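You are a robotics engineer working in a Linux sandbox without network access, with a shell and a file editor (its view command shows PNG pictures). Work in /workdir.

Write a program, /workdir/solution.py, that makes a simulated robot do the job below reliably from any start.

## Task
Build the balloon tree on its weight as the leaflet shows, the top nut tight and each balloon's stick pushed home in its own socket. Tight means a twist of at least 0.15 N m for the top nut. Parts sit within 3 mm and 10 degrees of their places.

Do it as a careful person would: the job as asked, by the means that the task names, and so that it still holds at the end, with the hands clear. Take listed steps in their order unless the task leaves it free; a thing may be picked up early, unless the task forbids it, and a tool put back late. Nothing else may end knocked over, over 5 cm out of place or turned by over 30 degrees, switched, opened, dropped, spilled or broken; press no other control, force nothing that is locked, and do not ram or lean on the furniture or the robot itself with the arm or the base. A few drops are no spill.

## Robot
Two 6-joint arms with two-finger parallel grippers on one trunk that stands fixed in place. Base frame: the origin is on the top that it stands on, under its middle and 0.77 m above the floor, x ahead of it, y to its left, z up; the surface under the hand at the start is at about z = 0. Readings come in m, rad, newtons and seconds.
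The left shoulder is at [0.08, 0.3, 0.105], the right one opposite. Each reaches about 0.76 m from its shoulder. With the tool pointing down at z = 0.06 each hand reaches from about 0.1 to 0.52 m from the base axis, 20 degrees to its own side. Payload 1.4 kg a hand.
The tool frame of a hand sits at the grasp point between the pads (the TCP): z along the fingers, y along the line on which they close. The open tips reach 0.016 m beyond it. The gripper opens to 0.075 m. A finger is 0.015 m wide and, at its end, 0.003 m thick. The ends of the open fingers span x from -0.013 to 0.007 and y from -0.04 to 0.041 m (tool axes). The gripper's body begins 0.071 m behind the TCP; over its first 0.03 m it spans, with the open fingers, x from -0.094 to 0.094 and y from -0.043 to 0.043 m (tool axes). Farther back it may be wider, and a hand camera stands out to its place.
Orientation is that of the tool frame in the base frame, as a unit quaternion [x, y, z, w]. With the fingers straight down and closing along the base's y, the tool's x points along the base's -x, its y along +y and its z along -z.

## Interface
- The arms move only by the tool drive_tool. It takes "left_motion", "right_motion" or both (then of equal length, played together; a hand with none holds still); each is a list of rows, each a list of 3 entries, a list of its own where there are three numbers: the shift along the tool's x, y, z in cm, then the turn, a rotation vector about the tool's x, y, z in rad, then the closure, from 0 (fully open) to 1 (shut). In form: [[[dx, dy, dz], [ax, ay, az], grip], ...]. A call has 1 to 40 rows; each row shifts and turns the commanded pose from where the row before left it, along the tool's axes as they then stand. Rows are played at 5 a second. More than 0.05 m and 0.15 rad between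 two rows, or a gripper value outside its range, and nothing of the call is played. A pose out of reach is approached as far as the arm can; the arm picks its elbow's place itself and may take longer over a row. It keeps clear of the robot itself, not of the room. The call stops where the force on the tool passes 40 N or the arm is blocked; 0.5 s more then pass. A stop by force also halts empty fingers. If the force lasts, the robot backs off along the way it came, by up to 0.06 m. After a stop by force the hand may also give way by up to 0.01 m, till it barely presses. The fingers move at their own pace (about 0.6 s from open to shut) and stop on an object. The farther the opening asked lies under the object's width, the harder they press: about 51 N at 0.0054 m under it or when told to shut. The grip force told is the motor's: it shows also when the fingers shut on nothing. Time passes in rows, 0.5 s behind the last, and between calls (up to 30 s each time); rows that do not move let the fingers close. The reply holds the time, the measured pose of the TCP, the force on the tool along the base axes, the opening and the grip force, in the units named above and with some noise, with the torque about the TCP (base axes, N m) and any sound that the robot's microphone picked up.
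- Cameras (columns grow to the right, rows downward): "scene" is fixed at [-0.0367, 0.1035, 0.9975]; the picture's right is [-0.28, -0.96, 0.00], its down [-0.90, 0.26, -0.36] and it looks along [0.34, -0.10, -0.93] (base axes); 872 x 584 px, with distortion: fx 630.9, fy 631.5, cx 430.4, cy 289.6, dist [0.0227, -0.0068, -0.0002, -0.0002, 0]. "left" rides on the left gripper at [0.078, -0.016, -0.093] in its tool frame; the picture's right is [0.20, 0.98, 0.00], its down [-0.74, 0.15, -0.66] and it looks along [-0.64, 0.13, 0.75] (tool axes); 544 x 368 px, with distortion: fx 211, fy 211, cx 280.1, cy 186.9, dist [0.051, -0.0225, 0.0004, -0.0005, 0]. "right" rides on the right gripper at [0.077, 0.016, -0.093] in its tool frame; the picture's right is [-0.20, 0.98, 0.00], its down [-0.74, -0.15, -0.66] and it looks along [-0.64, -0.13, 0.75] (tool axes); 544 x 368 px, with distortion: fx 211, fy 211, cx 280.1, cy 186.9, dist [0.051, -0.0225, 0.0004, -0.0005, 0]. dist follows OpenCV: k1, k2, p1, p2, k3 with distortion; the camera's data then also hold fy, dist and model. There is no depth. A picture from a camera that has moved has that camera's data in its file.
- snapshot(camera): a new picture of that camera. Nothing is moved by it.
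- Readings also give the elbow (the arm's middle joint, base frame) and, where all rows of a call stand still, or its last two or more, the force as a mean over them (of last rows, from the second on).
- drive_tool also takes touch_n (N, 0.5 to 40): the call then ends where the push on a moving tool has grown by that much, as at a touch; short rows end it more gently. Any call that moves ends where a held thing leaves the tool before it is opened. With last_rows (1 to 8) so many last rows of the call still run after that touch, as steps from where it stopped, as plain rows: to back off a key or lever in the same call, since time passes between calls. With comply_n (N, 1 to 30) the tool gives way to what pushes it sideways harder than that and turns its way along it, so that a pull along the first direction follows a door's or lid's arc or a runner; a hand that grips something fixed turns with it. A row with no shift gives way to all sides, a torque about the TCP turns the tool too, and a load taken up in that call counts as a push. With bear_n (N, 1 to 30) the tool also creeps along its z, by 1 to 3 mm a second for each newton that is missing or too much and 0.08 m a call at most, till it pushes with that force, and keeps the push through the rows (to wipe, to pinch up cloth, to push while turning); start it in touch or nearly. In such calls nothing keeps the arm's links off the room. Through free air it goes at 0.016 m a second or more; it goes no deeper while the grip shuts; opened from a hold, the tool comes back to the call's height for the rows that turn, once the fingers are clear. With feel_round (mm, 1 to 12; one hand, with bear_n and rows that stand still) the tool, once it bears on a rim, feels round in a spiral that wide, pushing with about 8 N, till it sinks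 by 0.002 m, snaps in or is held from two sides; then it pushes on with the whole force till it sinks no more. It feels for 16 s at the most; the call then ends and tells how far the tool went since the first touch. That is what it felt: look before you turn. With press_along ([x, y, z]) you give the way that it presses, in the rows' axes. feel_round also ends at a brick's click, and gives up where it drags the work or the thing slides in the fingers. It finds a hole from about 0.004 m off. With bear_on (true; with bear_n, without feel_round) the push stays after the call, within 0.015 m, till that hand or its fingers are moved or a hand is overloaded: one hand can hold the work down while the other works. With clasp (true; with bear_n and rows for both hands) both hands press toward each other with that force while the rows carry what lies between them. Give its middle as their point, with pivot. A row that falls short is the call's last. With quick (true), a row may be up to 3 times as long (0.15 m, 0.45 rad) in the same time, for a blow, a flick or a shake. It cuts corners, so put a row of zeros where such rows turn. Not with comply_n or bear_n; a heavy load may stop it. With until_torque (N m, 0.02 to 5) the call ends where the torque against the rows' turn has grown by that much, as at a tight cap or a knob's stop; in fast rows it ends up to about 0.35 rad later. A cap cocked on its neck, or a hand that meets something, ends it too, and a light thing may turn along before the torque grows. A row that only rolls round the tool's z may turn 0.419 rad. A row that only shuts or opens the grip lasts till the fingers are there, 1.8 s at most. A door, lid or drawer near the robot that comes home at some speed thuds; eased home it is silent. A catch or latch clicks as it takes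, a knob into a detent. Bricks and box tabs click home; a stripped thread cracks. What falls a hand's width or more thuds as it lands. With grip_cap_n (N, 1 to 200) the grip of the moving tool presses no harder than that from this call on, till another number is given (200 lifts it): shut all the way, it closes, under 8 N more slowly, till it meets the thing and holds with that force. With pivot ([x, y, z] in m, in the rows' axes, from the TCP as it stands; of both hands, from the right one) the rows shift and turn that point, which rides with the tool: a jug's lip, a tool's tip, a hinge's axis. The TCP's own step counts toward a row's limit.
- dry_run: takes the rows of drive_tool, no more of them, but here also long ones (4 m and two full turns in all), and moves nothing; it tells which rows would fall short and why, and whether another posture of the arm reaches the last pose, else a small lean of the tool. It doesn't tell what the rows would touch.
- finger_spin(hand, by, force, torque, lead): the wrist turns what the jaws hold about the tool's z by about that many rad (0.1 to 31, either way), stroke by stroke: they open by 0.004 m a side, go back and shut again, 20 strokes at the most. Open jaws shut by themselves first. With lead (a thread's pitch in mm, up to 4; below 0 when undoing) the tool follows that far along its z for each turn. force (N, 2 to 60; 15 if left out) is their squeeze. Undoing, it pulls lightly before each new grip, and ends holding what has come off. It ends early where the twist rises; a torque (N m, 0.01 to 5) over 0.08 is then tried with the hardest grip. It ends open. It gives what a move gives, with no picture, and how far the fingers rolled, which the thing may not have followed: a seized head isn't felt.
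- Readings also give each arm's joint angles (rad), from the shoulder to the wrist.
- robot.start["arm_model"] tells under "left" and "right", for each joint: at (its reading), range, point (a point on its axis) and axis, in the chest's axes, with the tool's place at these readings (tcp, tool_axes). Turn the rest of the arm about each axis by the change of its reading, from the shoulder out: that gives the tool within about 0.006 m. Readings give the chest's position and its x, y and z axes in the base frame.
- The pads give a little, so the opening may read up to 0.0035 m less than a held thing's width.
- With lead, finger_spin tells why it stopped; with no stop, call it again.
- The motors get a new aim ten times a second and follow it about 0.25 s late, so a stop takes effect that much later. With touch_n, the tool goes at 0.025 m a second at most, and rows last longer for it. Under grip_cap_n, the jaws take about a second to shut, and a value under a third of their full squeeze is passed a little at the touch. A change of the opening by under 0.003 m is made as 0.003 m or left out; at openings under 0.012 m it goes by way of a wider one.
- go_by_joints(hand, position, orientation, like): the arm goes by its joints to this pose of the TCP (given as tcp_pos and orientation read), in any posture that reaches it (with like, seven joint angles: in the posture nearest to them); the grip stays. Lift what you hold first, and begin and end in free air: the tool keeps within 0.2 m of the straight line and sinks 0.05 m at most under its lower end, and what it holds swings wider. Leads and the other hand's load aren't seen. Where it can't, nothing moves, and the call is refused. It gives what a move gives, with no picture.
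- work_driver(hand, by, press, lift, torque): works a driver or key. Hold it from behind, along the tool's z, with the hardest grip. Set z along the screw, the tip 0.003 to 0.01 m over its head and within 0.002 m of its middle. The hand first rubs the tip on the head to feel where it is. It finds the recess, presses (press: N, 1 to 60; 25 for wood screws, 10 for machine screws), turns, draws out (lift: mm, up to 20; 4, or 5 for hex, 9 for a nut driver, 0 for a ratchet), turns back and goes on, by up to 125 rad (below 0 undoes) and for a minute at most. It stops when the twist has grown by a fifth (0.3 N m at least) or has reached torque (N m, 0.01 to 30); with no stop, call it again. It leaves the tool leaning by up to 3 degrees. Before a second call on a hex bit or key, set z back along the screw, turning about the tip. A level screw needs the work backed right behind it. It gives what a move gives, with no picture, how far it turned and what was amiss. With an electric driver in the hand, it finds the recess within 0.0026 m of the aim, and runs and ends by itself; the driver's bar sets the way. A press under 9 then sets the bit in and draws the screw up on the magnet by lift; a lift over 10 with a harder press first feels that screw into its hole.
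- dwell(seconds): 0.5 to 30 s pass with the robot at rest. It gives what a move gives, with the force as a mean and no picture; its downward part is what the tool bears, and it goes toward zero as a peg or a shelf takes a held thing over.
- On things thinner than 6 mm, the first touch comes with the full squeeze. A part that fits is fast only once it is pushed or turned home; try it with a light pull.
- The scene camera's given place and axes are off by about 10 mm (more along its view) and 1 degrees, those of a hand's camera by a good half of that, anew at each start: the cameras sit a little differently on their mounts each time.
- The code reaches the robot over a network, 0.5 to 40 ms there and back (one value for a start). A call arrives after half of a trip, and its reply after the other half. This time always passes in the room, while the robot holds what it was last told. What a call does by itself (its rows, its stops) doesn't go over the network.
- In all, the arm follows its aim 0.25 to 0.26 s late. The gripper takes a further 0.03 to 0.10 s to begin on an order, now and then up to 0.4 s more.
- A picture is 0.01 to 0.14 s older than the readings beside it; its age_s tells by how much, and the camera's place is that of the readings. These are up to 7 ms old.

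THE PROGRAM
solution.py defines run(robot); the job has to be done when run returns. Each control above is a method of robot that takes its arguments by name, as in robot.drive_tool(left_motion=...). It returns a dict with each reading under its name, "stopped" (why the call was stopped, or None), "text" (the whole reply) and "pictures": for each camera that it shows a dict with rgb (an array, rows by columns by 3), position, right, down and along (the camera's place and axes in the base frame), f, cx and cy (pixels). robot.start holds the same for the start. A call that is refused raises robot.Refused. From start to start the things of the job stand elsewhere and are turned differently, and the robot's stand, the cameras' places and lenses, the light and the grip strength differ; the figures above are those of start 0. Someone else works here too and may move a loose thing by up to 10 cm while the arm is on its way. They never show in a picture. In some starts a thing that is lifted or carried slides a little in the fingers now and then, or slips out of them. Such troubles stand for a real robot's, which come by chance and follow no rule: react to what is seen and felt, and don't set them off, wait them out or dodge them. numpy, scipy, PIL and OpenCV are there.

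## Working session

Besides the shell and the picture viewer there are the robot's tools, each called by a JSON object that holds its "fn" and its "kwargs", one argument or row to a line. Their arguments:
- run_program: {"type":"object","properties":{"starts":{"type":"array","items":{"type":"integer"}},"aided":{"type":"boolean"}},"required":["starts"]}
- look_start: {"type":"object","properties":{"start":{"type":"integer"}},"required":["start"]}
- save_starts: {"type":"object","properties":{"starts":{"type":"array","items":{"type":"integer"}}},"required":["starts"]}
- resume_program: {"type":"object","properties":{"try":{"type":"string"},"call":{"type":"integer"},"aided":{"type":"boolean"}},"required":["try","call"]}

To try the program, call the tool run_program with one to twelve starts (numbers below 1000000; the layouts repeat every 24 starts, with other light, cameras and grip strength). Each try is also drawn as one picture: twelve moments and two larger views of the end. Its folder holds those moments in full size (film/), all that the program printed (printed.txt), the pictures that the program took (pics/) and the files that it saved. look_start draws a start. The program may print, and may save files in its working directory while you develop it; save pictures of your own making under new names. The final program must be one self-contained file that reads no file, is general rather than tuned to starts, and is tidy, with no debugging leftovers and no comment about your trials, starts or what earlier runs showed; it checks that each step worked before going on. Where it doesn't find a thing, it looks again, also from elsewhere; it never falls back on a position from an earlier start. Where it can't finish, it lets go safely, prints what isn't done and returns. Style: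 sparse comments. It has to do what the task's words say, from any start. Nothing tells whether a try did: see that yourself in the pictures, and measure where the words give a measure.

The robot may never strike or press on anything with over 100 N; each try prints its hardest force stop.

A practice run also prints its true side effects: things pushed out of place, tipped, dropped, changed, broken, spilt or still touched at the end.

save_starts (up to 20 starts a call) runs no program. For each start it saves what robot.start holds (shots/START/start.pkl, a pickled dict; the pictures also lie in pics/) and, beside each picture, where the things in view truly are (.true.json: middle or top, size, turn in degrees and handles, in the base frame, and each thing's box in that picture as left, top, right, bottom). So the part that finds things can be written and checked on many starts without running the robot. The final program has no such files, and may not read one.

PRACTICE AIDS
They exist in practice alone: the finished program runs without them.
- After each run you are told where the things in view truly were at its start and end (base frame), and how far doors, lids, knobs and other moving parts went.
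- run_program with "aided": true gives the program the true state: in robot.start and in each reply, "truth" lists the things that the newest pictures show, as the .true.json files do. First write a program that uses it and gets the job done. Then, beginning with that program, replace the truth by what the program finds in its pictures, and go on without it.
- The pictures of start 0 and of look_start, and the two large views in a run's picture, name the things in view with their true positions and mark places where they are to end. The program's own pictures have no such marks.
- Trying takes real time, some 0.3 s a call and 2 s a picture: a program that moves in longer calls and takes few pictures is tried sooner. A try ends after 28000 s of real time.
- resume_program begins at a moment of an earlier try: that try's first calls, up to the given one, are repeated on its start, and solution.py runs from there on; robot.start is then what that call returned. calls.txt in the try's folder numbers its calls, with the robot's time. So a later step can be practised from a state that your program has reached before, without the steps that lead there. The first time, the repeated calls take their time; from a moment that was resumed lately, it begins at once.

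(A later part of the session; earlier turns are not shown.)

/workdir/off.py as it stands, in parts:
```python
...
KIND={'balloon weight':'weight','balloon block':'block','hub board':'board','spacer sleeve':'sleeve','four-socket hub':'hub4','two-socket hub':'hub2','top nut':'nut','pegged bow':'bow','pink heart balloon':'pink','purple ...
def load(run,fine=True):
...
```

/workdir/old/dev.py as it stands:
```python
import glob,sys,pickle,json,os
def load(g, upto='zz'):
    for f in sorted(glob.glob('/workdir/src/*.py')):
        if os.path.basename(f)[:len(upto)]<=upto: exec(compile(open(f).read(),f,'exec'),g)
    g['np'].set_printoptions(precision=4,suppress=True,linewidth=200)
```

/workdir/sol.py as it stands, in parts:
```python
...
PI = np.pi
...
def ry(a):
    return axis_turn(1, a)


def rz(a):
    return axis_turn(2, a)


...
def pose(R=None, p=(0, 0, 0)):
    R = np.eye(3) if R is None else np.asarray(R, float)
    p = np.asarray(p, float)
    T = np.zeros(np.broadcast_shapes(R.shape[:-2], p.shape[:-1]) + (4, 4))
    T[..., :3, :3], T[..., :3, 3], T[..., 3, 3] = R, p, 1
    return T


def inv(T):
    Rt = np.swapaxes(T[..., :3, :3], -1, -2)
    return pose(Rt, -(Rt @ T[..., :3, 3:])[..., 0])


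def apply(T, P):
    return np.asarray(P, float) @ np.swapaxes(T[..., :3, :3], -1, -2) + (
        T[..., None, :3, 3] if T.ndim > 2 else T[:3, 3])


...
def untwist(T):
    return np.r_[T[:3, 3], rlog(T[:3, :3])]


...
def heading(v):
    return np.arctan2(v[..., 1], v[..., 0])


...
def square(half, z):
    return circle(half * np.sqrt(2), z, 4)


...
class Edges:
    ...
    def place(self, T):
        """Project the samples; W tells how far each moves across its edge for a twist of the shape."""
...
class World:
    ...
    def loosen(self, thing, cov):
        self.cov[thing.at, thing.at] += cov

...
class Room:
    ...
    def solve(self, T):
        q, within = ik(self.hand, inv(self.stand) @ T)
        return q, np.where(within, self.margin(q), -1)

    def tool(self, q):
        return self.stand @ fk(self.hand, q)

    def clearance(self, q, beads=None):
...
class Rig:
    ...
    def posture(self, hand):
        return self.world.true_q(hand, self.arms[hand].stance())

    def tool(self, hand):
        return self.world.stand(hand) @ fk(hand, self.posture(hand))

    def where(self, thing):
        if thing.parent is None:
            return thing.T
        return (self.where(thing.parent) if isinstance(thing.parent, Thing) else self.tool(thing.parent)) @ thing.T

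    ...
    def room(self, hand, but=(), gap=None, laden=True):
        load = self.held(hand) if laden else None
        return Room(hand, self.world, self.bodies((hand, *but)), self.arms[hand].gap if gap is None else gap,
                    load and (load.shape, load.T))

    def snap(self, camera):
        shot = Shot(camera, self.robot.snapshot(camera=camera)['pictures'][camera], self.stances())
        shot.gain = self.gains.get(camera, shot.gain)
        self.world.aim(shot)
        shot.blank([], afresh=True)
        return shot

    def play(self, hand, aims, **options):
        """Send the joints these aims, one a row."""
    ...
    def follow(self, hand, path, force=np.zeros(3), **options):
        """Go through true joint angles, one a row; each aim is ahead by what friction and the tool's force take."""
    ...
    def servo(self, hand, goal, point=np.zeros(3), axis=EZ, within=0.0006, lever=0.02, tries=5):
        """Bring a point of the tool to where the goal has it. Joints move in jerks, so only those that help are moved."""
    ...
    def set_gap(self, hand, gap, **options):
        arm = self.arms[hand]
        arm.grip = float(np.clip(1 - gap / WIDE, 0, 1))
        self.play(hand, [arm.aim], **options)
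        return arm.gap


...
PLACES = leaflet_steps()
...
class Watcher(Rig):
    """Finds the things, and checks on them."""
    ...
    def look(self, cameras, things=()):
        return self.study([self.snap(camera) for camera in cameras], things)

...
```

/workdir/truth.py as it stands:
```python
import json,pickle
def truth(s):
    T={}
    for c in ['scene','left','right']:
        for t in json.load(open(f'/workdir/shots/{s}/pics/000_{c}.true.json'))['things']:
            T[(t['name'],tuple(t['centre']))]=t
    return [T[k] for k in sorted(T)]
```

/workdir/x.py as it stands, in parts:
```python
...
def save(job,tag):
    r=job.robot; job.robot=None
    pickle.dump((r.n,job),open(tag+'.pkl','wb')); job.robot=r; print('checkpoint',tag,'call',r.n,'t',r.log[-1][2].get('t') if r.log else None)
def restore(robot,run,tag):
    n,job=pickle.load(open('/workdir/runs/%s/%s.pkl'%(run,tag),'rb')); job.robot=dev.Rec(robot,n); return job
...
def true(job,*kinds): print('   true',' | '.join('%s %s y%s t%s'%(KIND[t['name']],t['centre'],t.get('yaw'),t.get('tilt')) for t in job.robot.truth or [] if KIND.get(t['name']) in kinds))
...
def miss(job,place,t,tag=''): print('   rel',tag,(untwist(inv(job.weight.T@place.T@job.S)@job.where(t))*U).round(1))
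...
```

```bash
cd /workdir && cat src/f_find.py; cat off.py | head -80; cat vw.py
```

```text
# ---------------------------------------------------------------- finding things

RNG = np.random.default_rng(0)
BODY_PAINT = {'purple': 'purple', 'teal': 'teal', 'pink': 'pink', 'star': 'gold', 'bow': 'red', 'nut': 'rose',
              'hub4': 'white', 'hub2': 'white', 'sleeve': 'gold'}
NEEDED = {'purple': 2, 'teal': 2, 'pink': 2, 'star': 1, 'bow': 1, 'nut': 1, 'hub4': 1, 'hub2': 1, 'sleeve': 2}
RESTING = {'sleeve': (0, 90), 'nut': (0, 90), 'bow': (0, 39, 129, 180), 'hub2': (0, 90, 180), 'hub4': (0, 180)}
SUNK = {'bow': 0, **dict.fromkeys(BALLOONS, 0.018)}
LOOSE, SEATED = np.repeat([0.006, 0.24], 3), np.array([0.006, 0.006, 0.001, 0.03, 0.03, 0.24])
EVIDENCE = np.concatenate([PAINT_TABLE + 0.4 * np.clip(1 - PAINT_TABLE - GROUND, 0, 1), [1 - GROUND]])


def heart_of(kind):
    return np.array([0, 0, BELLY.get(kind, {'bow': 0.011, 'hub4': 0.011, 'hub2': 0.011}.get(kind, 0))])


def floor_height(P, supports):
    height = np.zeros(P.shape[:-1])
    for shape, T in supports:
        top = shape.solids[0][3].max(0)
        inside = (np.abs((P - T[:3, 3]) @ T[:3, :2]) < top[:2] - 0.002).all(-1)
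        height = np.maximum(height, inside * top[2])
    return height


def colour_score(shape, Ts, shots, supports=None):
    """How well the colours in the shots agree with the shape standing at each of the poses."""
    P = apply(Ts, shape.probes[:, :3])
    N = shape.probes[:, 3:6] @ np.swapaxes(Ts[:, :3, :3], 1, 2)
    paint = shape.probes[:, 6].astype(int)
    total, count = 0, 0
    for shot in shots:
        codes = shot.look_up(P)
        facing = np.sum(N * (shot.C[:3, 3] - Ts[:, None, :3, 3]), -1) >= 0
        seen = (codes >= 0) * np.where(facing, 1, 0.5)
        total = total + EVIDENCE[np.where(facing, paint, -1), codes] * seen
        count = count + seen
    score = ((total + 0.3) / (count + 1)).mean(1)
    if supports is not None:
        above = (P[..., 2] - floor_height(P, supports)).min(1)
        score -= np.minimum(10 * np.maximum(-above, 0), 0.3) + np.minimum(4 * np.maximum(above - 0.008, 0), 0.15)
    return score


def differ(kind, A, B, shift=0.008, turn=0.35):
    """Whether two poses of a thing are really different, given its symmetry."""
    D, fold = inv(A) @ B, SHAPES[kind].fold
    if kind == 'sleeve' and D[2, 2] < 0:
        D = D @ pose(rx(PI))
    spin = abs(wrap(heading(swing(D[:3, 2], EZ) @ D[:3, 0]), 2 * PI / fold)) if fold else 0
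    return norm(apply(D, heart_of(kind)) - heart_of(kind)) > shift or max(angle(D[:3, 2], EZ), spin) > turn


def best_distinct(kind, Ts, score, n, **apart):
    chosen = []
    for i in np.argsort(-score)[:25 * n]:
        if len(chosen) < n and all(differ(kind, Ts[j], Ts[i], **apart) for j in chosen):
            chosen.append(i)
    return Ts[chosen], score[chosen]


def climb(kind, seeds, shots, steps, supports=None, chains=8, rounds=9):
    """Improve the best of the seed poses by random steps (shifts and turns along the base's axes)."""
    shape, heart = SHAPES[kind], heart_of(kind)
    Ts, score = best_distinct(kind, seeds, colour_score(shape, seeds, shots, supports), chains, turn=0.5)
    for k in range(rounds):
        x = RNG.normal(size=(len(Ts) * 24, 6)) * steps * 0.8 ** k * (RNG.random((len(Ts) * 24, 6)) < 0.6)
        old = np.repeat(Ts, 24, 0)
        R = Rotation.from_rotvec(x[:, 3:]).as_matrix() @ old[:, :3, :3]
        trial = pose(R, old[:, :3, 3] + (old[:, :3, :3] - R) @ heart + x[:, :3])
        tried = colour_score(shape, trial, shots, supports).reshape(-1, 24)
        better = tried.max(1) > score
        Ts[better] = trial[np.arange(len(Ts)) * 24 + tried.argmax(1)][better]
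        score = np.maximum(score, tried.max(1))
    return best_distinct(kind, Ts, score, chains)


def find_standing(kind, shots, xs, ys, yaws):
    """The pose of something that stands flat on the table."""
    grid = brick(xs, ys, yaws)
    seeds = pose(rz(grid[:, 2]), grid * [1, 1, 0])
    Ts, score = climb(kind, seeds, shots, [0.015, 0.015, 0, 0, 0, 0.15], chains=3, rounds=10)
    return Ts[0], score[0]


def doubt(kind, T, sigma):
    """Covariance of a pose in its own axes, from spreads along the base's axes about the thing's heart."""
    A = adjoint(pose(T[:3, :3].T, heart_of(kind)))
    return A @ np.diag(np.square(sigma)) @ A.T


def settle(kind, T, shots, others, sigma):
    """Fit one pose to the edges; gives the pose and how well the edges agree."""
    shape, prior = SHAPES[kind], doubt(kind, T, sigma)
    x, rounds = np.zeros(6), 7
    for turn in range(rounds):
        if turn % 3 == 0:
            edges = [e for e in (Edges(shot, shape, T, shot.bodies + others) for shot in shots) if e.count > 5]
        H, b, A = np.zeros((6, 6)), np.zeros(6), adjoint(T)
        for e in edges:
            e.place(T)
            e.search(1.8 + 0.0045 * e.scale * max(0, 1 - turn / 5) ** 2)
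            H6, b6 = e.equations(T, 4e-4)
            H, b = H + A.T @ H6 @ A, b + A.T @ b6
        dx = np.linalg.solve(np.eye(6) + prior @ H, prior) @ (b + H @ x) - x
        x, T = x + dx, T @ twist(dx)
    return T, agreement(edges)


def agreement(edges):
    return sum(e.agreement() * e.count for e in edges) / (sum(e.count for e in edges) + 20)


def clearest(shots, point, n):
    """The shots that show a place best, from different sides."""
    near = point + 0.012 * np.vstack([np.zeros(3), np.eye(3), -np.eye(3)])
    worth = {s: np.mean(s.look_up(near) >= 0) * s.f[0] / max(norm(s.C[:3, 3] - point), 0.1) for s in shots}
    chosen = []
    while len(chosen) < n and worth and max(worth.values()) > 0:
        chosen.append(max(worth, key=worth.get))
        del worth[chosen[-1]]
        for s in worth:
            worth[s] *= min(1, 0.6 + angle(s.C[:3, 3] - point, chosen[-1].C[:3, 3] - point))
    return chosen


def attitudes(kind):
    yaws = np.arange(24) * PI / 12
    if kind in BALLOONS:
        lying = [rx(pitch) @ rz(roll) for pitch in (1.2, 1.55, 1.85) for roll in (-0.7, -0.3, 0, 0.3, 0.7)]
        return np.concatenate([rz(yaws[:12])] + [rz(yaws) @ R for R in lying])
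    spins = np.arange(3) * 2 * PI / 3 / SHAPES[kind].fold if SHAPES[kind].fold else [0]
    return np.concatenate([rz(yaws) @ rx(tilt) @ rz(spin) for tilt in np.linspace(0, PI, 7) for spin in spins])


def at_rest(kind, point, supports):
    """The poses in which a part stays on the top under the point, or stands in a hole of it."""
    turns, floor, found = rz(np.arange(24) * PI / 12), floor_height(point, supports), []
    for tilt in RESTING.get(kind, ()):
        R = np.concatenate([turns @ rx(np.radians(tilt)) @ rz(spin) for spin in ((0, PI / 4) if kind == 'bow' else (0,))])
        p = point - R @ heart_of(kind)
        p[:, 2] = floor - (R @ SHAPES[kind].corners.T)[:, 2].min(1)
        found += list(pose(R, p))
    if kind in SUNK and floor > 0:
        found += list(pose(turns[:12], [point[0], point[1], floor - SUNK[kind]]))
    return np.array(found)


def fit_at(kind, point, shots, others, supports, extra=()):
    """Poses that a thing of this kind might have near the point, best first: (worth, pose, spreads)."""
    views = clearest(shots, point, 6)
    if not views:
        return []
    R = attitudes(kind)
    seeds = np.concatenate([pose(R, point - R @ heart_of(kind)), np.reshape(extra, (-1, 4, 4))])
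    step = 0.008 if kind in BALLOONS else 0.005
    tries = [(climb(kind, seeds, views, [step] * 3 + [0.25] * 3, supports), LOOSE, 0)]
    resting = at_rest(kind, point, supports)
    if len(resting):
        tries.append((climb(kind, resting, views, [step, step, 0, 0, 0, 0.25]), SEATED, 0.13))
    found = []
    for (Ts, score), sigma, bonus in tries:
        for T in Ts[score > max(score[0] - 0.1, 0.45)][:4]:
            T, agree = settle(kind, T, views[:5], others, sigma)
            colour = colour_score(SHAPES[kind], T[None], views, None if bonus else supports)[0]
            if agree > 0.17:
                found.append((agree + colour + bonus, T, sigma))
    return sorted(found, key=lambda f: -f[0])


class Ballot:
    """Where in a region the shots agree on a colour."""

    def __init__(self, shots, low, high, cell=0.007):
        axes = [np.arange(a, b, cell) for a, b in zip(low, high)] + [np.array([0.012, 0.028, 0.045, 0.1])]
        self.P, self.shots, self.cell = np.stack(np.meshgrid(*axes, indexing='ij'), -1), shots, cell
        self.pixels = []
        for shot in shots:
            uv, _, inside = shot.project(self.P.reshape(-1, 3))
            self.pixels.append((np.flatnonzero(inside), (uv[inside] + 0.5).astype(np.int32) @ [1, shot.size[0]]))

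    def peaks(self, kind, n):
        total, count = np.zeros((2, self.P.size // 3))
        for shot, (i, pixel) in zip(self.shots, self.pixels):
            codes = shot.codes.ravel()[pixel]
            total[i] += PAINT[BODY_PAINT[kind]][codes] * (codes >= 0)
            count[i] += codes >= 0
        blur = (0.012 if kind in BALLOONS else 0.005) / self.cell
        votes = ndimage.gaussian_filter((total / (count + 1)).reshape(self.P.shape[:3]), (blur, blur, 0))
        wide = int(9 * blur) + 7
        votes -= np.maximum(ndimage.grey_opening(votes, (wide, 1, 1)), ndimage.grey_opening(votes, (1, wide, 1)))
        if kind not in BALLOONS:
            votes[..., -1] = 0
        out = []
        while len(out) < n and votes.max() > 0.15:
            out.append(self.P[np.unravel_index(votes.argmax(), votes.shape)])
            votes[norm((self.P - out[-1])[..., :2]) < (0.05 if kind in BALLOONS else 0.022)] = 0
        return out


def find_parts(wanted, shots, known, supports, low=(0.05, -0.58), high=(0.62, 0.75)):
    """Look for parts that aren't among the known bodies; gives (kind, worth, pose, spreads) for each."""
    ballot, known, found = Ballot(shots, low, high), list(known), []
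    for shot in shots:
        shot.blank([body for body in known if not any(body[1] is T for _, T in supports)], afresh=True)
    for kind, n in wanted.items():
        options = []
        for point in ballot.peaks(kind, n + 8):
            options += fit_at(kind, point, shots, known, supports)[:1]
            sure = [T for worth, T, _ in options if worth > 1.25]
            if sum(all(differ(kind, A, B, 0.02, 9) for B in sure[:k]) for k, A in enumerate(sure)) >= n:
                break
        for worth, T, sigma in sorted(options, key=lambda f: -f[0]):
            heart = apply(T, heart_of(kind))[None]
            free = all(shape.distance(apply(inv(B), heart))[0] > 0.005 for shape, B in known)
            if n and free and worth > 0.9:
                n -= 1
                found.append((kind, worth, T, sigma))
                known.append((SHAPES[kind], T))
                for shot in shots:
                    shot.blank(known[-1:])
    return found


def balance(shots, slabs):
    """Take each camera's colour cast out, going by the grey boards."""
    gains = {}
    for camera in {shot.camera for shot in shots}:
        greys = [BOARD_TINT[None] * 0.3]
        for shot in (s for s in shots if s.camera == camera):
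            uv, _, inside = shot.project(np.vstack([apply(t.T, t.shape.probes[:36, :3]) for t in slabs]))
            rgb = shot.colours(uv[inside])
            greys.append(rgb[(PAINT['grey'][colour_code(rgb)] > 0.3) & (rgb[:, 1] > 0.17)])
        greys = np.vstack(greys)
        gains[camera] = np.float32(np.clip(BOARD_TINT / np.median(greys / greys[:, 1:2], 0), 0.87, 1.15) / 255)
    for shot in shots:
        shot.gain = gains[shot.camera]
    return gains


def hole_darkness(T, shots):
    P = apply(T, np.vstack([np.zeros(3), circle(0.007, 0, 8)]) + BOW_HOLE)
    dips = [0]
    for shot in shots:
        uv, depth, inside = shot.project(P)
        if inside.all() and not shot.hidden(P[:1], shot.bodies)[0]:
            light = shot.colours(uv).sum(1) + 0.03
            dips.append(np.clip(1 - light[0] / np.median(light[1:]), 0, 1) * min(1, shot.f[0] / depth[0] / 1000))
    return sum(dips)


def read_table(world, shots):
    """Calibrate arms and cameras on the boards and the weight, and add these and the leaflet to the world."""
    for shot in shots:
        world.aim(shot)
        shot.blank([], afresh=True)
    square_on = -PI / 2 + np.linspace(-0.3, 0.3, 4)
    xs = np.arange(0.2, 0.45, 0.03)
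    for kind, ys, yaws in (('block', np.arange(0.1, 0.42, 0.03), square_on), ('board', np.arange(-0.38, -0.05, 0.03), square_on),
                           ('weight', np.arange(-0.18, 0.19, 0.03), np.arange(8) * PI / 8)):
        world.add(kind, find_standing(kind, shots, xs, ys, yaws)[0], [0.012, 0.012, 0, 0, 0, 0.06])
    block, board, weight = world.things
    cov = world.cov
    for reach, rounds in ((36, 11), (14, 7), (6, 6)):
        world.cov = cov
        world.absorb(shots, world.things, 0.001, rounds, True, reach)
    if hole_darkness(weight.T @ pose(rz(PI)), shots) > hole_darkness(weight.T, shots):
        weight.T = weight.T @ pose(rz(PI))
    gains = balance(shots, (block, board))
    for shot in shots:
        shot.blank([(weight.shape, weight.T)], afresh=True)
    T, _ = find_standing('leaflet', shots, np.arange(0.56, 0.76, 0.03), np.arange(-0.3, 0.2, 0.05), square_on)
    world.add('leaflet', T, [0.015, 0.008, 0, 0, 0, 0.04])
    return gains
import dev,pickle,json,sys,glob,os; from sol import *
from mont import mont
from truth import truth
KIND={'balloon weight':'weight','balloon block':'block','hub board':'board','spacer sleeve':'sleeve','four-socket hub':'hub4','two-socket hub':'hub2','top nut':'nut','pegged bow':'bow','pink heart balloon':'pink','purple heart balloon':'purple','teal round balloon':'teal','gold star balloon':'star'}
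def load(run,fine=True):
    D=pickle.load(open('/workdir/runs/%s/data.pkl'%run,'rb')); shots=[]
    reps=[D['start']]+[l['rep'] for l in D['log']]
    for k,(c,p,st) in enumerate(D['shots']):
        if fine and run<'011':
            for h in HANDS:
                rep=min(reps,key=lambda r:sum(norm(np.delete(r[x+'_joint angles'],2)-D['shots'][k][2][x].q) for x in HANDS if x==h))
                st={**st,h:Stance(h,read_joints(h,rep),st[h].way,st[h].gap)}
        s=Shot(c,p,st); s.n=k; shots.append(s)
    return D['start'],shots
def draw(shot,es,zoom=1,box=None,flip=True):
    im=shot.rgb[...,::-1].copy(); o=np.zeros(2)
    if box is not None:
        c,hw=box; o=np.array(c)-hw; im=cv2.warpAffine(im,np.array([[zoom,0,-o[0]*zoom],[0,zoom,-o[1]*zoom]],float),(int(2*hw*zoom),)*2,flags=cv2.INTER_CUBIC)
    elif zoom!=1: im=cv2.warpAffine(im,np.array([[zoom,0,0],[0,zoom,0]],float),tuple((shot.size*zoom).astype(int)),flags=cv2.INTER_CUBIC)
    for e in es:
        ok=e.strength*np.exp(-.25*(e.r/e.sigma)**2)
        for u,g in zip(e.uv,ok):
            cv2.circle(im,tuple(((u-o)*zoom*16).astype(int)),12,(0,255,0) if g>.4 else (0,0,255),-1,cv2.LINE_AA,4)
    if flip and shot.camera!='scene': im=im[::-1,::-1].copy()
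    cv2.putText(im,str(getattr(shot,'n','')),(2,12),0,.45,(0,255,255))
    return im
def zoomed(s,es,P,half,out=300):
    uv,d,_=s.project(np.array([P])); hw=half*s.f[0]/d[0]
    return draw(s,es,out/2/hw,(uv[0],hw))[:out-1,:out-1]
def edges_of(s,shape,T,others=()):
    e=Edges(s,shape,T,s.bodies+list(others))
    if e.count<3: return []
    e.place(T); e.search(np.full(e.count,1.5)); return [e]
def gauge(w,s):
    tr=[t for t in truth(s) if t['name'] in KIND]; A=np.array([t.T[:2,3] for t in w.things[:3]]); B=np.array([[t for t in tr if KIND[t['name']]==x.kind][0]['centre'][:2] for x in w.things[:3]])
    a,b=A-A.mean(0),B-B.mean(0); th=np.arctan2(np.sum(a[:,0]*b[:,1]-a[:,1]*b[:,0]),np.sum(a*b)); G=pose(None,np.r_[B.mean(0),0])@pose(rz(th))@pose(None,-np.r_[A.mean(0),0])
    return G,tr,'gauge %.1f° res %.1f wyaw %.0f |'%(np.degrees(th),1e3*norm(apply(G,np.c_[A,[0]*3])[:,:2]-B).max(),wrap(np.degrees(heading(w.things[2].T[:3,0])+th)-[t for t in tr if 'weight' in t['name']][0]['yaw'],360))
def report(w,found,s):
    G,tr,out=gauge(w,s)
    for kind,worth,T,cov in found:
        c=apply(G@T,SHAPES[kind].middle); t=min([t for t in tr if KIND[t['name']]==kind],key=lambda t:norm(c-t['centre']))
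        out+=' %s %.2f %.0fmm %d/%d'%(kind,worth,1e3*norm(c-t['centre']),np.degrees(angle(T[:3,2],EZ)),t['tilt'])
    return out+(' MISSING' if len(found)<13 else '')
def load_old(run):
    D=pickle.load(open('/workdir/runs/%s/data.pkl'%run,'rb')); shots=[]; start={'pictures':{}}
    for k,s in enumerate(D['shots']):
        st={}
        for h in HANDS:
            L=[l for l in D['log'] if l['h']==h and l['t']<=s['state']['t']]
            way=np.clip((L[-1]['q']-L[-2]['q'])/.005,-1,1) if len(L)>1 else np.zeros(6)
            st[h]=Stance(h,read_joints(h,s['state']),way,s['state'][h+'_finger_gap'])
            if s['cam']==h and h not in start['pictures']:
                start[h+'_orientation']=s['state'][h+'_orientation']; start[h+'_tcp_pos']=s['state'][h+'_tcp_pos']
        start['pictures'].setdefault(s['cam'],s['pic'])
        sh=Shot(s['cam'],s['pic'],st); sh.tag=s['tag']; sh.truth=s['truth']; sh.n=k; shots.append(sh)
    return start,shots
import sys,cv2; from mont import mont
run=sys.argv[1]; ims=[cv2.imread('runs/%s/look_%s.jpg'%(run,k)) for k in sys.argv[2:]]
n=len(ims); s=.72 if n<=4 else .48
mont([cv2.resize(i,None,fx=s,fy=s,interpolation=cv2.INTER_AREA) for i in ims],2 if n<=4 else 3,'v/a.png')
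```

```bash
cd /workdir && ls runs/024_start21 runs/024_start21/film | head -80; tail -n 30 runs/024_start21/printed.txt; tail -n 8 runs/024_start21/calls.txt | cut -c1-300; cat truth.py
```

```text
runs/024_start21:
calls.txt
film
film.png
look_275r.jpg
look_282l.jpg
look_282r.jpg
look_286l.jpg
look_286r.jpg
look_289l.jpg
look_289r.jpg
look_292l.jpg
look_292r.jpg
pics
printed.txt
round.pkl
solution.py

runs/024_start21/film:
00_328s.png
01_351s.png
02_351s.png
03_375s.png
04_375s.png
05_396s.png
06_396s.png
07_467s.png
08_467s.png
09_520s.png
10_520s.png
11_520s.png
tilt 0.0 [1.0455 0.3926 1.2733 1.4885 1.549  0.0096] 0.09683830526025194
6 [0.0584 0.0232 0.0461] 46.00974217904351
   look #275 r: weight 159/0.61 bow 75/0.42 nut 71/0.42 hub4 167/0.67 hub2 109/0.64 sleeve 29/0.49 sleeve 23/0.15
braced #278 t391 gap 2.9 F[-0.9  0.5 11.3] lag[ -1  36  32  19 169 -38]
   look #282 l+r: nut 132/0.44 weight 245/0.39 bow 122/0.34 hub4 296/0.39 hub2 214/0.46 sleeve 43/0.26 sleeve 33/0.17
round nut #284 t400 gap 39.6 F[-5.1  7.3 -4.6] lag[ -4  12  -5   3   9 -17]
   look #286 l+r: nut 139/0.40 weight 275/0.43 bow 141/0.40 hub4 294/0.39 hub2 218/0.47 sleeve 41/0.27 sleeve 27/0.15
   rel  [ 0.7  0.2  8.1  0.3 -0.5  6.6]
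   true weight [0.231, 0.021, 0.064] y-88.0 t0 | nut [0.231, 0.021, 0.141] y72.0 t0
checkpoint round call 286 t None
  #287 finger_spin: None | fingers rolled: 1.902 / strokes: 5
spun #287 t467 gap 73.4 F[ 2.5 -5.4  3.9] lag[-150  238 -408  134  -21 2006]
  other #287 t467 gap 2.9 F[-0.  -0.3 11.1] lag[  0  39  32  17 165 -39]
[ 1.1814  0.1625  1.6652  1.3202  1.5779 -2.0466] [-0.0004 -0.0005 -0.0303]
   look #289 l+r: nut 113/0.49 weight 267/0.43 bow 76/0.23 hub4 319/0.43 hub2 175/0.44 sleeve 43/0.28 sleeve 36/0.11
   rel  [ 0.7  0.   8.4  0.4 -0.5  5.7]
   true weight [0.231, 0.021, 0.064] y-88.0 t0 | nut [0.231, 0.021, 0.141] y-34.0 t0
  #290 finger_spin: the arm has no room for the strokes | fingers rolled: 0.052 / strokes: 3 / stopped: the arm has no room for the strokes
spun #290 t520 gap 71.6 F[ 1.2 -3.4  2.9] lag[-151  245 -466  190  -25 2006]
  other #290 t520 gap 2.9 F[-0.6  0.3 11. ] lag[  0  40  32  15 164 -38]
[ 1.1826  0.1555  1.7231  1.2639  1.5827 -2.0466] [-0.0002  0.0012 -0.0425]
   look #292 l+r: nut 102/0.50 weight 262/0.42 bow 74/0.22 hub4 297/0.44 hub2 166/0.49 sleeve 28/0.15 sleeve 36/0.10
   rel  [ 0.9 -0.   8.5 -0.  -0.3  8. ]
   true weight [0.231, 0.021, 0.064] y-88.0 t0 | nut [0.231, 0.021, 0.141] y-25.0 t0
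285 400.0 s snapshot
286 400.0 s snapshot
287 467.1 s finger_spin
288 467.2 s snapshot
289 467.2 s snapshot
290 519.6 s finger_spin
291 519.7 s snapshot
292 519.7 s snapshot
import json,pickle
def truth(s):
    T={}
    for c in ['scene','left','right']:
        for t in json.load(open(f'/workdir/shots/{s}/pics/000_{c}.true.json'))['things']:
            T[(t['name'],tuple(t['centre']))]=t
    return [T[k] for k in sorted(T)]
```

```bash
cd /workdir && cat > exp3.py <<'E'
from x import *
@guarded
def run(robot,box):
    job=box["job"]=restore(robot,'024_start21','round'); w=job.weight; place=PLACES[5]; h,o='left','right'
    t=[t for t in job.world.things if t.kind=='nut'][0]; room=job.room(h,(o,t)); a=job.arms[h]
    c=apply(w.T,[0,0,.146]); az=heading(c-[.06,.3,0])
    def tools(rolls,z): return pose(rz(az)@ry(PI)@rz(np.array(rolls)),apply(w.T,[0,0,z]))
    def turn(a0,a1,z,step=.12,**opt):
        path,m=job.room(h).solve(tools(np.linspace(a0,a1,int(abs(a1-a0)/step)+2)[1:],z)); r=job.follow(h,path,**opt)
        T=job.tool(h); print('  turn %.1f->%.1f #%d t%.0f q6 %.2f off %s F%s M%s lag%s %s'%(a0,a1,job.robot.n,r['t'],a.q[5],((T[:3,3]-apply(w.T,[0,0,z]))*1e3).round(1),a.force.round(1),np.round(r[h+'_wrist_torque'],2),((a.aim-a.q)*1e3).round().astype(int),r['stopped'] or '')); return r
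    def roll(): return heading((rz(az)@ry(PI)).T@job.tool(h)[:3,0])
    print(room.solve(tools(np.linspace(-1.9,1.9,9),.146))[1], job.room(h,(t,)).clearance(room.solve(tools(np.linspace(-1.9,1.9,9),.140))[0]))
    z=.146
    for k in range(4):
        turn(roll(),-1.7,z); job.servo(h,tools(-1.7,z),within=.001,tries=2)
        job.set_gap(h,0,grip_cap_n=15); r=job.robot.log[-1][2]; print('  shut',r[h+'_finger_gap'],r[h+'_grip_force'])
        if k<2:
            r=turn(-1.7,1.7,z,until_torque=.2)
        else:
            for b in np.linspace(-1.7,1.7,5)[1:]:
                r=turn(roll(),b,z,until_torque=.2)
                if r['stopped']: break
        job.set_gap(h,.04)
        job.world.loosen(t,np.diag(np.square([.0003,.0003,.002,.01,.01,.1]))); job.look([h],[t]); miss(job,place,t); true(job,'nut','weight')
    save(job,'turned')
E
cat solution.py
```

```text
import sys; sys.path.insert(0,'/workdir')
from exp3 import run
```

{"fn": "resume_program", "kwargs": {
  "try": "024_start21",
  "call": 286,
  "aided": true
}}

```text
start 21: the program ran to its end; ended at 475 s after 34 calls; force stops 0; side effects: wj weight is still touched; picture: runs/025_start21/film.png
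truly, at the start (base frame, m): balloon weight middle [0.306, 0.058, 0.064], turned -51.0 degrees; pegged bow middle [0.23, -0.213, 0.025], turned -90.0 degrees; spacer sleeve middle [0.282, -0.089, 0.03], turned -60.0 degrees; four-socket hub middle [0.38, -0.131, 0.032], turned -90.0 degrees; spacer sleeve middle [0.45, -0.157, 0.012], turned -151.0 degrees; two-socket hub middle [0.356, -0.242, 0.03], turned 74.0 degrees; pink heart balloon middle [0.272, 0.355, 0.073], turned -85.0 degrees; pink heart balloon middle [0.342, 0.216, 0.073], turned -74.0 degrees; teal round balloon middle [0.196, 0.32, 0.076], turned -89.0 degrees; teal round balloon middle [0.413, 0.248, 0.076], turned -89.0 degrees; purple heart balloon middle [0.197, 0.214, 0.073], turned -89.0 degrees; purple heart balloon middle [0.341, 0.32, 0.073], turned -67.0 degrees; gold star balloon middle [0.414, 0.358, 0.07], turned -89.0 degrees; top nut middle [0.257, -0.301, 0.013], turned -63.0 degrees; balloon block middle [0.307, 0.285, 0.011], turned -89.0 degrees; hub board middle [0.305, -0.168, 0.009], turned -90.0 degrees
truly, at the end (base frame, m): balloon weight middle [0.231, 0.021, 0.064], turned -88.0 degrees; pegged bow middle [0.183, 0.019, 0.042], turned 2.0 degrees; spacer sleeve middle [0.231, 0.022, 0.047], turned 178.0 degrees; four-socket hub middle [0.231, 0.021, 0.072], turned 2.0 degrees; spacer sleeve middle [0.231, 0.021, 0.087], turned -57.0 degrees; two-socket hub middle [0.232, 0.021, 0.111], turned 91.0 degrees; pink heart balloon middle [0.272, 0.355, 0.073], turned -85.0 degrees; pink heart balloon middle [0.342, 0.216, 0.073], turned -74.0 degrees; teal round balloon middle [0.196, 0.32, 0.076], turned -89.0 degrees; teal round balloon middle [0.413, 0.248, 0.076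], turned -89.0 degrees; purple heart balloon middle [0.197, 0.214, 0.073], turned -89.0 degrees; purple heart balloon middle [0.341, 0.32, 0.073], turned -67.0 degrees; gold star balloon middle [0.414, 0.358, 0.07], turned -89.0 degrees; top nut middle [0.231, 0.021, 0.139], turned 16.0 degrees; hub board middle [0.305, -0.168, 0.009], turned -90.0 degrees; balloon block middle [0.307, 0.285, 0.011], turned -89.0 degrees
k #293 l: nut 110/0.52 weight 145/0.63 bow 13/0.18 hub4 135/0.67 hub2 131/0.55 sleeve 12/0.11
   rel  [ 0.7  0.1  8.3  0.2 -0.7  4.2]
   true weight [0.231, 0.021, 0.064] y-88.0 t0 | nut [0.231, 0.021, 0.141] y-121.0 t0
  turn 1.7->-1.7 #294 t422 q6 1.52 off [-2.3  2.2 -1.1] F[ 3.2 -5.3  4.2] M[ 0.    0.09 -0.05] lag[-10 -23  23 -19   9  43] 
  shut 0.0256 16.1
  turn -1.7->1.7 #298 t432 q6 -1.57 off [-0.3 -0.3  1.4] F[ 2.7 -5.4  4.1] M[-0.16 -0.17  0.1 ] lag[  4 -18  25 -10 -16 -27] 
   look #300 l: nut 107/0.46 weight 144/0.62 bow 12/0.16 hub4 135/0.66 hub2 130/0.55 sleeve 12/0.11 sleeve 6/0.04
   rel  [ 0.6  0.2  7.5 -0.2 -0.7  1.5]
   true weight [0.231, 0.021, 0.064] y-88.0 t0 | nut [0.231, 0.021, 0.14] y45.0 t0
  turn 1.7->-1.7 #301 t440 q6 1.52 off [-1.5  0.4 -1.5] F[ 4.7 -6.8  3.3] M[-0.01  0.09 -0.05] lag[-11 -29  29 -18   9  43] 
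  shut 0.0252 15.6
  turn -1.7->-0.8 #305 t446 q6 0.76 off [ 0.4 -0.2 -0.9] F[-3.8  7.7  0.3] M[ 0.03 -0.1   0.12] lag[  6   8 -10  -3 -20 -39] 
  turn -0.9->0.0 #306 t448 q6 0.01 off [-0.1 -0.5 -1. ] F[-3.4  6.3  0.3] M[ 0.12 -0.12  0.09] lag[  5  11 -13   4 -21 -40] 
  turn -0.0->0.8 #307 t451 q6 -0.75 off [-0.7 -0.6 -0.9] F[ 3.5 -7.2  3.9] M[ 0.11 -0.06  0.09] lag[  5 -21  19  -4 -17 -39] 
  turn 0.8->1.7 #308 t453 q6 -1.55 off [-0.7 -0.6 -1. ] F[ 2.9 -6.7  3.2] M[ 0.03 -0.12  0.08] lag[  4 -22  21  -4 -13 -45] 
   look #310 l: nut 107/0.50 weight 145/0.63 bow 14/0.21 hub4 138/0.67 hub2 131/0.55 sleeve 12/0.09
   rel  [ 0.7  0.1  7.  -0.  -0.7 -0.1]
   true weight [0.231, 0.021, 0.064] y-88.0 t0 | nut [0.231, 0.021, 0.139] y-148.0 t0
  turn 1.7->-1.7 #311 t461 q6 1.51 off [-1.   2.2 -0.6] F[ 3.6 -5.9  3. ] M[ 0.    0.1  -0.07] lag[ -7 -26  28 -22   9  46] 
  shut 0.0252 15.1
  turn -1.7->-0.8 #315 t466 q6 0.77 off [-0.6 -0.1 -0.9] F[-3.6  6.7 -0.2] M[0.1  0.08 0.06] lag[  6  12 -15  -2 -12 -45] 
  turn -0.9->0.0 #316 t469 q6 0.01 off [-0.3  0.1 -1.2] F[-3.6  6.5  0.3] M[ 0.09 -0.1   0.09] lag[  8   3  -5  -8 -18 -42] 
  turn -0.0->0.8 #317 t471 q6 -0.75 off [-0.5 -0.2 -1. ] F[ 4.2 -7.1  3.4] M[ 0.16 -0.05  0.1 ] lag[  6 -25  23  -9 -18 -42] 
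  turn 0.8->1.7 #318 t474 q6 -1.55 off [-0.1 -0.2 -1.2] F[ 2.7 -4.7  2.8] M[-0.28 -0.18  0.08] lag[  8 -26  26  -8 -11 -45] 
   look #320 l: nut 107/0.46 weight 148/0.62 bow 10/0.14 hub4 137/0.66 hub2 131/0.55 sleeve 13/0.12
   rel  [ 0.8  0.3  6.5  0.2 -0.7 -2.4]
   true weight [0.231, 0.021, 0.064] y-88.0 t0 | nut [0.231, 0.021, 0.139] y16.0 t0
checkpoint turned call 320 t None
```

```bash
cd /workdir && cat > exp3.py <<'E'
from x import *
@guarded
def run(robot,box):
    job=box["job"]=restore(robot,'025_start21','turned'); w=job.weight; place=PLACES[5]; h,o='left','right'
    t=[t for t in job.world.things if t.kind=='nut'][0]; room=job.room(h,(o,t)); a=job.arms[h]
    c=apply(w.T,[0,0,.146]); az=heading(c-[.06,.3,0])
    def tools(rolls,z): return pose(rz(az)@ry(PI)@rz(np.array(rolls)),apply(w.T,[0,0,z]))
    def turn(a0,a1,z,step=.12,say=True,**opt):
        path,m=job.room(h).solve(tools(np.linspace(a0,a1,int(abs(a1-a0)/step)+2)[1:],z)); r=job.follow(h,path,**opt)
        T=job.tool(h); say and print('  turn %.1f->%.2f #%d t%.0f off %s F%s M%s lag%s'%(a0,roll(),job.robot.n,r['t'],((T[:3,3]-apply(w.T,[0,0,z]))*1e3).round(1),a.force.round(1),np.round(r[h+'_wrist_torque'],2),((a.aim-a.q)*1e3).round().astype(int))); return r
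    def roll(): return heading((rz(az)@ry(PI)).T@job.tool(h)[:3,0])
    def tru(): return ' '.join('%s z%s y%s'%(KIND[x['name']],x['centre'][2],x['yaw']) for x in job.robot.truth if KIND.get(x['name']) in('nut','weight'))
    for k in range(15):
        z=.146-.0005*min(k,10)
        turn(roll(),-1.7,z,say=False); job.servo(h,tools(-1.7,z),within=.001,tries=2)
        job.set_gap(h,0,grip_cap_n=15); save(job,'s%d'%k) if k>6 else 0
        r=turn(-1.7,1.7,z,until_torque=.2)
        if r['stopped']: save(job,'stop')
        job.set_gap(h,.04)
        job.world.loosen(t,np.diag(np.square([.0003,.0003,.001,.01,.01,.1]))); Watcher.study=sys.modules['x']._study; job.look([h],[t]); print('   z %.1f'%(untwist(inv(w.T@place.T)@job.where(t))[2]*1e3),tru())
        if r['stopped']: break
E
```

```text
(no output)
```

{"fn": "resume_program", "kwargs": {
  "try": "025_start21",
  "call": 320,
  "aided": true
}}

```text
start 21: the program ran to its end; ended at 663 s after 70 calls; force stops 0; side effects: wj weight is still touched; picture: runs/026_start21/film.png
truly, at the start (base frame, m): balloon weight middle [0.306, 0.058, 0.064], turned -51.0 degrees; pegged bow middle [0.23, -0.213, 0.025], turned -90.0 degrees; spacer sleeve middle [0.282, -0.089, 0.03], turned -60.0 degrees; four-socket hub middle [0.38, -0.131, 0.032], turned -90.0 degrees; spacer sleeve middle [0.45, -0.157, 0.012], turned -151.0 degrees; two-socket hub middle [0.356, -0.242, 0.03], turned 74.0 degrees; pink heart balloon middle [0.272, 0.355, 0.073], turned -85.0 degrees; pink heart balloon middle [0.342, 0.216, 0.073], turned -74.0 degrees; teal round balloon middle [0.196, 0.32, 0.076], turned -89.0 degrees; teal round balloon middle [0.413, 0.248, 0.076], turned -89.0 degrees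; purple heart balloon middle [0.197, 0.214, 0.073], turned -89.0 degrees; purple heart balloon middle [0.341, 0.32, 0.073], turned -67.0 degrees; gold star balloon middle [0.414, 0.358, 0.07], turned -89.0 degrees; top nut middle [0.257, -0.301, 0.013], turned -63.0 degrees; balloon block middle [0.307, 0.285, 0.011], turned -89.0 degrees; hub board middle [0.305, -0.168, 0.009], turned -90.0 degrees
truly, at the end (base frame, m): balloon weight middle [0.231, 0.021, 0.064], turned -88.0 degrees; pegged bow middle [0.183, 0.019, 0.042], turned 2.0 degrees; spacer sleeve middle [0.231, 0.022, 0.047], turned 177.0 degrees; four-socket hub middle [0.231, 0.021, 0.072], turned 0.0 degrees; spacer sleeve middle [0.231, 0.021, 0.087], turned -60.0 degrees; two-socket hub middle [0.231, 0.021, 0.111], turned 87.0 degrees; pink heart balloon middle [0.272, 0.355, 0.073], turned -85.0 degrees; pink heart balloon middle [0.342, 0.216, 0.073], turned -74.0 degrees; teal round balloon middle [0.196, 0.32, 0.076], turned -89.0 degrees; teal round balloon middle [0.413, 0.248, 0.076], turned -89.0 degrees; purple heart balloon middle [0.197, 0.214, 0.073], turned -89.0 degrees; purple heart balloon middle [0.341, 0.32, 0.073], turned -67.0 degrees; gold star balloon middle [0.414, 0.358, 0.07], turned -89.0 degrees; top nut middle [0.231, 0.021, 0.134], turned 49.0 degrees; hub board middle [0.305, -0.168, 0.009], turned -90.0 degrees; balloon block middle [0.307, 0.285, 0.011], turned -89.0 degrees
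  turn -1.7->1.67 #325 t494 off [-0.5 -0.1 -0.2] F[ 2.4 -5.7  3.2] M[ 0.06 -0.13  0.11] lag[  5 -24  26 -10 -14 -46]
   z 6.0 weight z0.064 y-88.0 nut z0.138 y-177.0
  turn -1.7->1.69 #332 t514 off [-0.3 -0.4 -0.4] F[ 2.8 -5.8  3.1] M[-0.24 -0.21  0.13] lag[  5 -23  25 -11 -14 -24]
   z 5.3 weight z0.064 y-88.0 nut z0.137 y-11.0
  turn -1.7->1.67 #339 t532 off [ 0.5  0.  -0.5] F[ 2.5 -6.1  2.2] M[-0.14 -0.17  0.11] lag[  7 -28  30 -13 -15 -45]
   z 4.7 weight z0.064 y-88.0 nut z0.137 y155.0
  turn -1.7->1.67 #346 t551 off [-0.4 -0.3 -2.2] F[ 3.4 -4.5  1. ] M[-0.23 -0.25  0.11] lag[  2 -28  23  -7 -18 -48]
   z 4.2 weight z0.064 y-88.0 nut z0.136 y-37.0
  turn -1.7->1.67 #353 t569 off [ 0.1 -0.1 -0.9] F[ 3.5 -5.6  3.1] M[-0.15 -0.17  0.09] lag[  3 -25  24  -8 -20 -43]
   z 3.7 weight z0.064 y-88.0 nut z0.135 y128.0
  turn -1.7->1.68 #360 t587 off [ 0.  -0.3  0.3] F[ 2.9 -5.2  4.1] M[ 0.04 -0.07  0.09] lag[  3 -21  24  -8 -22 -39]
   z 3.2 weight z0.064 y-88.0 nut z0.135 y-65.0
  turn -1.7->1.68 #367 t605 off [ 0.3 -0.2 -0.9] F[ 2.8 -5.4  1.7] M[-0.24 -0.25  0.12] lag[  3 -25  24  -9 -21 -35]
   z 2.5 weight z0.064 y-88.0 nut z0.134 y102.0
checkpoint s7 call 373 t 615.6
  turn -1.7->1.68 #374 t627 off [-1.7 -1.1 -0.5] F[ 3.8 -6.2  3.6] M[-0.02 -0.01  0.22] lag[  0 -23  24  -7 -14 -41]
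   z 2.0 weight z0.064 y-88.0 nut z0.134 y52.0
checkpoint s8 call 380 t 638.2
  turn -1.7->1.66 #381 t650 off [5.  2.4 0.4] F[ 5.  -5.8  3.2] M[-0.04  0.18  0.33] lag[  8 -20  19  -2 -47 -52]
   z 2.1 weight z0.064 y-88.0 nut z0.134 y48.0
checkpoint s9 call 387 t 660.5
  #388 drive_tool: stopped in row 3 (left hand): the torque grew by the amount asked; the commanded pose is now the measured one | stopped in row 3 (left hand): the torque grew by the amount asked; the commanded pose is now the measured one
  turn -1.7->-1.59 #388 t662 off [0.1 0.1 1. ] F[ 3.  -2.7  2.1] M[-0.22 -0.08 -0.17] lag[0 0 0 0 0 0]
checkpoint stop call 388 t 661.7
   z 0.4 weight z0.064 y-88.0 nut z0.134 y49.0
```

View /workdir/runs/026_start21/film.png

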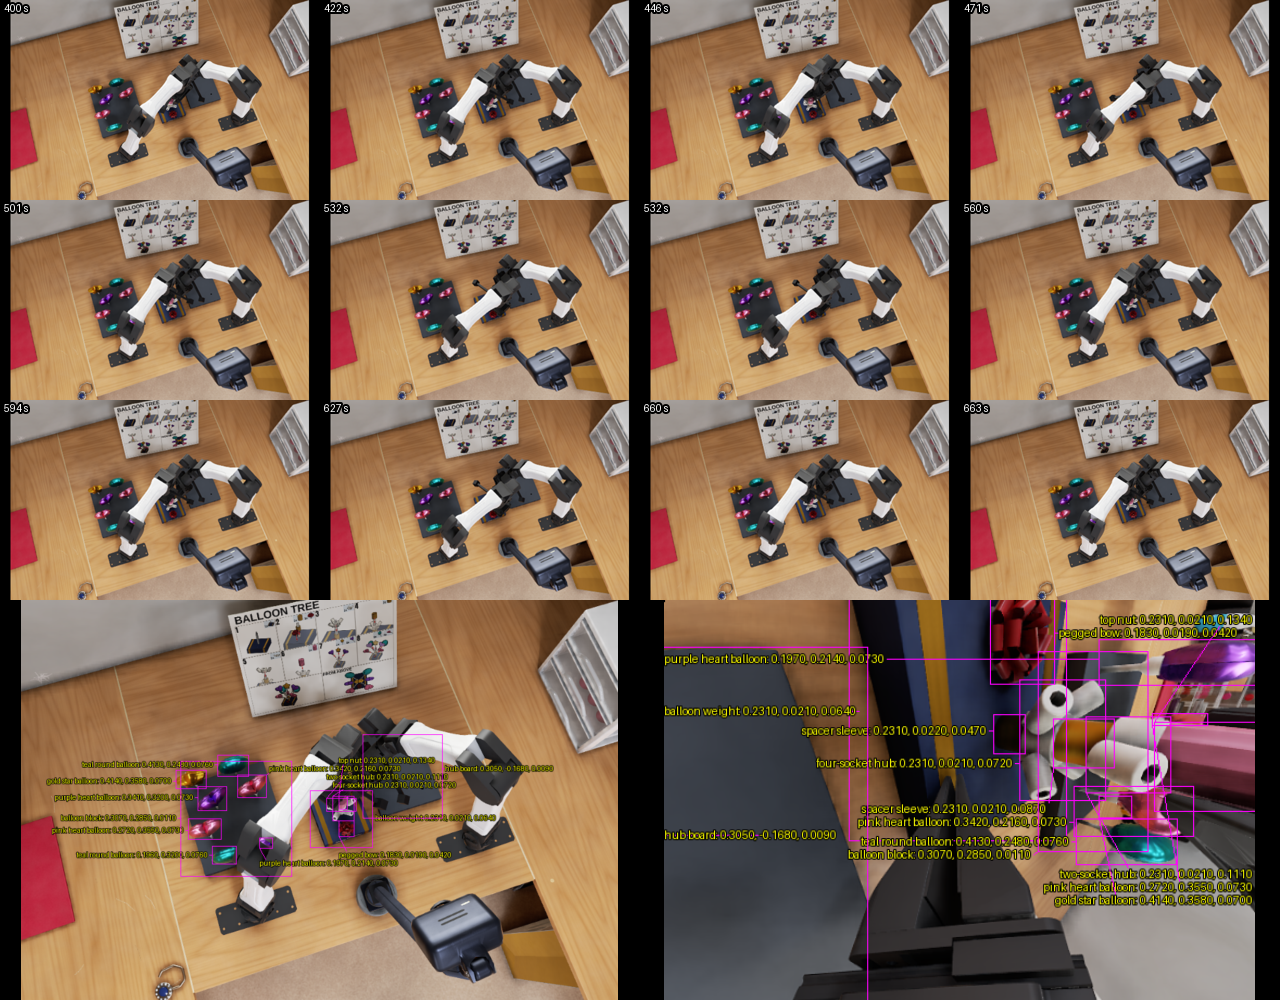

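```bash
cd /workdir; ls runs/026_start21/pics | tail -5; python - <<'E'
import json,glob
f=sorted(glob.glob('/workdir/runs/026_start21/pics/*.json'))[-1]; print(f); d=json.load(open(f)); print({k:(v if k!='things' else v[:2]) for k,v in d.items()})
E
python - <<'E'
import cv2,glob
f=sorted(glob.glob('/workdir/runs/026_start21/pics/*left.png'))
ims=[cv2.resize(cv2.imread(x)[::-1,::-1][0:220,170:400],None,fx=2.2,fy=2.2,interpolation=cv2.INTER_CUBIC) for x in f[-3:]]
import numpy as np
cv2.imwrite('/workdir/v/a.png',np.hstack(ims))
E
```

```text
436_left.png
443_left.json
443_left.png
451_left.json
451_left.png
/workdir/runs/026_start21/pics/451_left.json
{'position': [0.1693, -0.0416, 0.2417], 'right': [-0.7026, 0.7107, -0.038], 'down': [0.526, 0.5544, 0.645], 'along': [0.4794, 0.4332, -0.7632], 'f': 211.0, 'cx': 280.1, 'cy': 186.9, 'fy': 211.0, 'dist': [0.051, -0.0225, 0.0004, -0.0005, 0], 'model': 'radial', 'age_s': 0.04}
```

View /workdir/v/a.png

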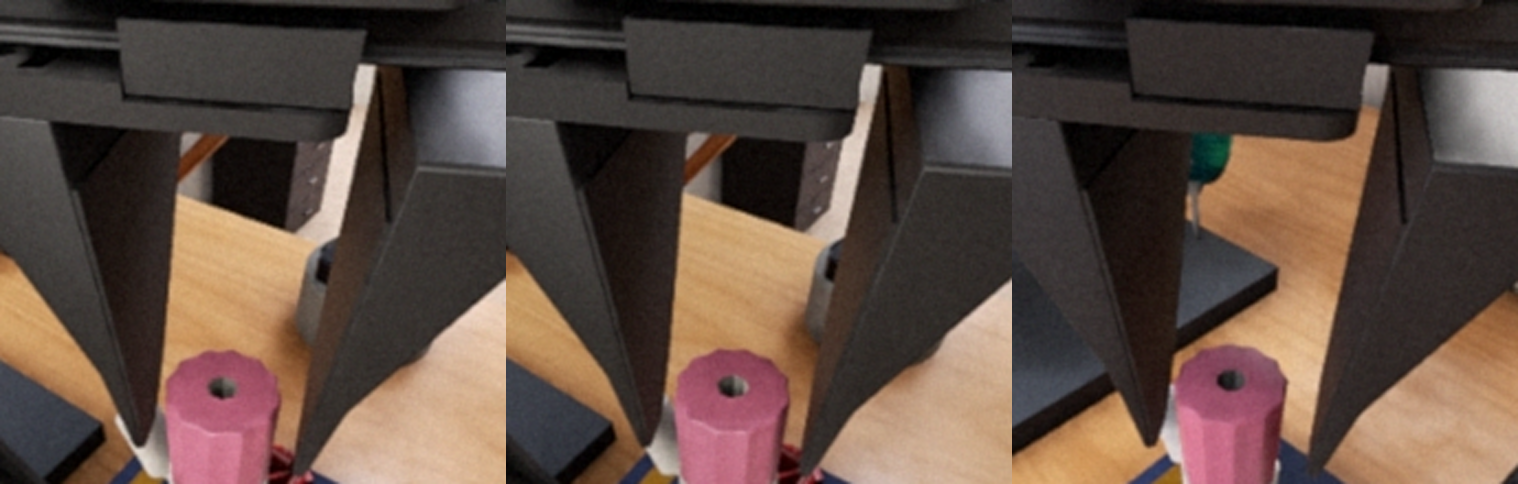

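```bash
cd /workdir && cat > exp3.py <<'E'
from x import *
@guarded
def run(robot,box):
    job=box["job"]=restore(robot,'026_start21','stop'); w=job.weight; place=PLACES[5]; h,o='left','right'
    t=[t for t in job.world.things if t.kind=='nut'][0]; a=job.arms[h]
    c=apply(w.T,[0,0,.146]); az=heading(c-[.06,.3,0])
    def tools(rolls,z): return pose(rz(az)@ry(PI)@rz(np.array(rolls)),apply(w.T,[0,0,z]))
    def turn(a0,a1,z,step=.12,say=True,**opt):
        path,m=job.room(h).solve(tools(np.linspace(a0,a1,int(abs(a1-a0)/step)+2)[1:],z)); r=job.follow(h,path,**opt); return r
    def roll(): return heading((rz(az)@ry(PI)).T@job.tool(h)[:3,0])
    def tru(): return ' '.join('%s y%s'%(KIND[x['name']],x['yaw']) for x in job.robot.truth if KIND.get(x['name']) in('nut','weight','hub2'))
    job.set_gap(h,.04,grip_cap_n=200); z=.140
    turn(roll(),-.9,z); job.servo(h,tools(-.9,z),within=.001,tries=2); turn(roll(),-.6,z); job.snap(h)
    job.set_gap(h,0); save(job,'shut'); aim0=a.aim; q0=job.posture(h); r0=roll()
    for k in range(1,16):
        q=job.room(h).solve(tools(r0+.012*k,z))[0]-job.room(h).solve(tools(r0,z))[0]
        r=job.play(h,[aim0+q]); job.snap(h)
        print('%d roll %.3f grip %.0f F%s Mz %.2f lag%s'%(k,roll()-r0,r[h+'_grip_force'],a.force.round(1),r[h+'_wrist_torque'][2],((a.aim-a.q)*1e3).round().astype(int)),tru())
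E
```

```text
(no output)
```

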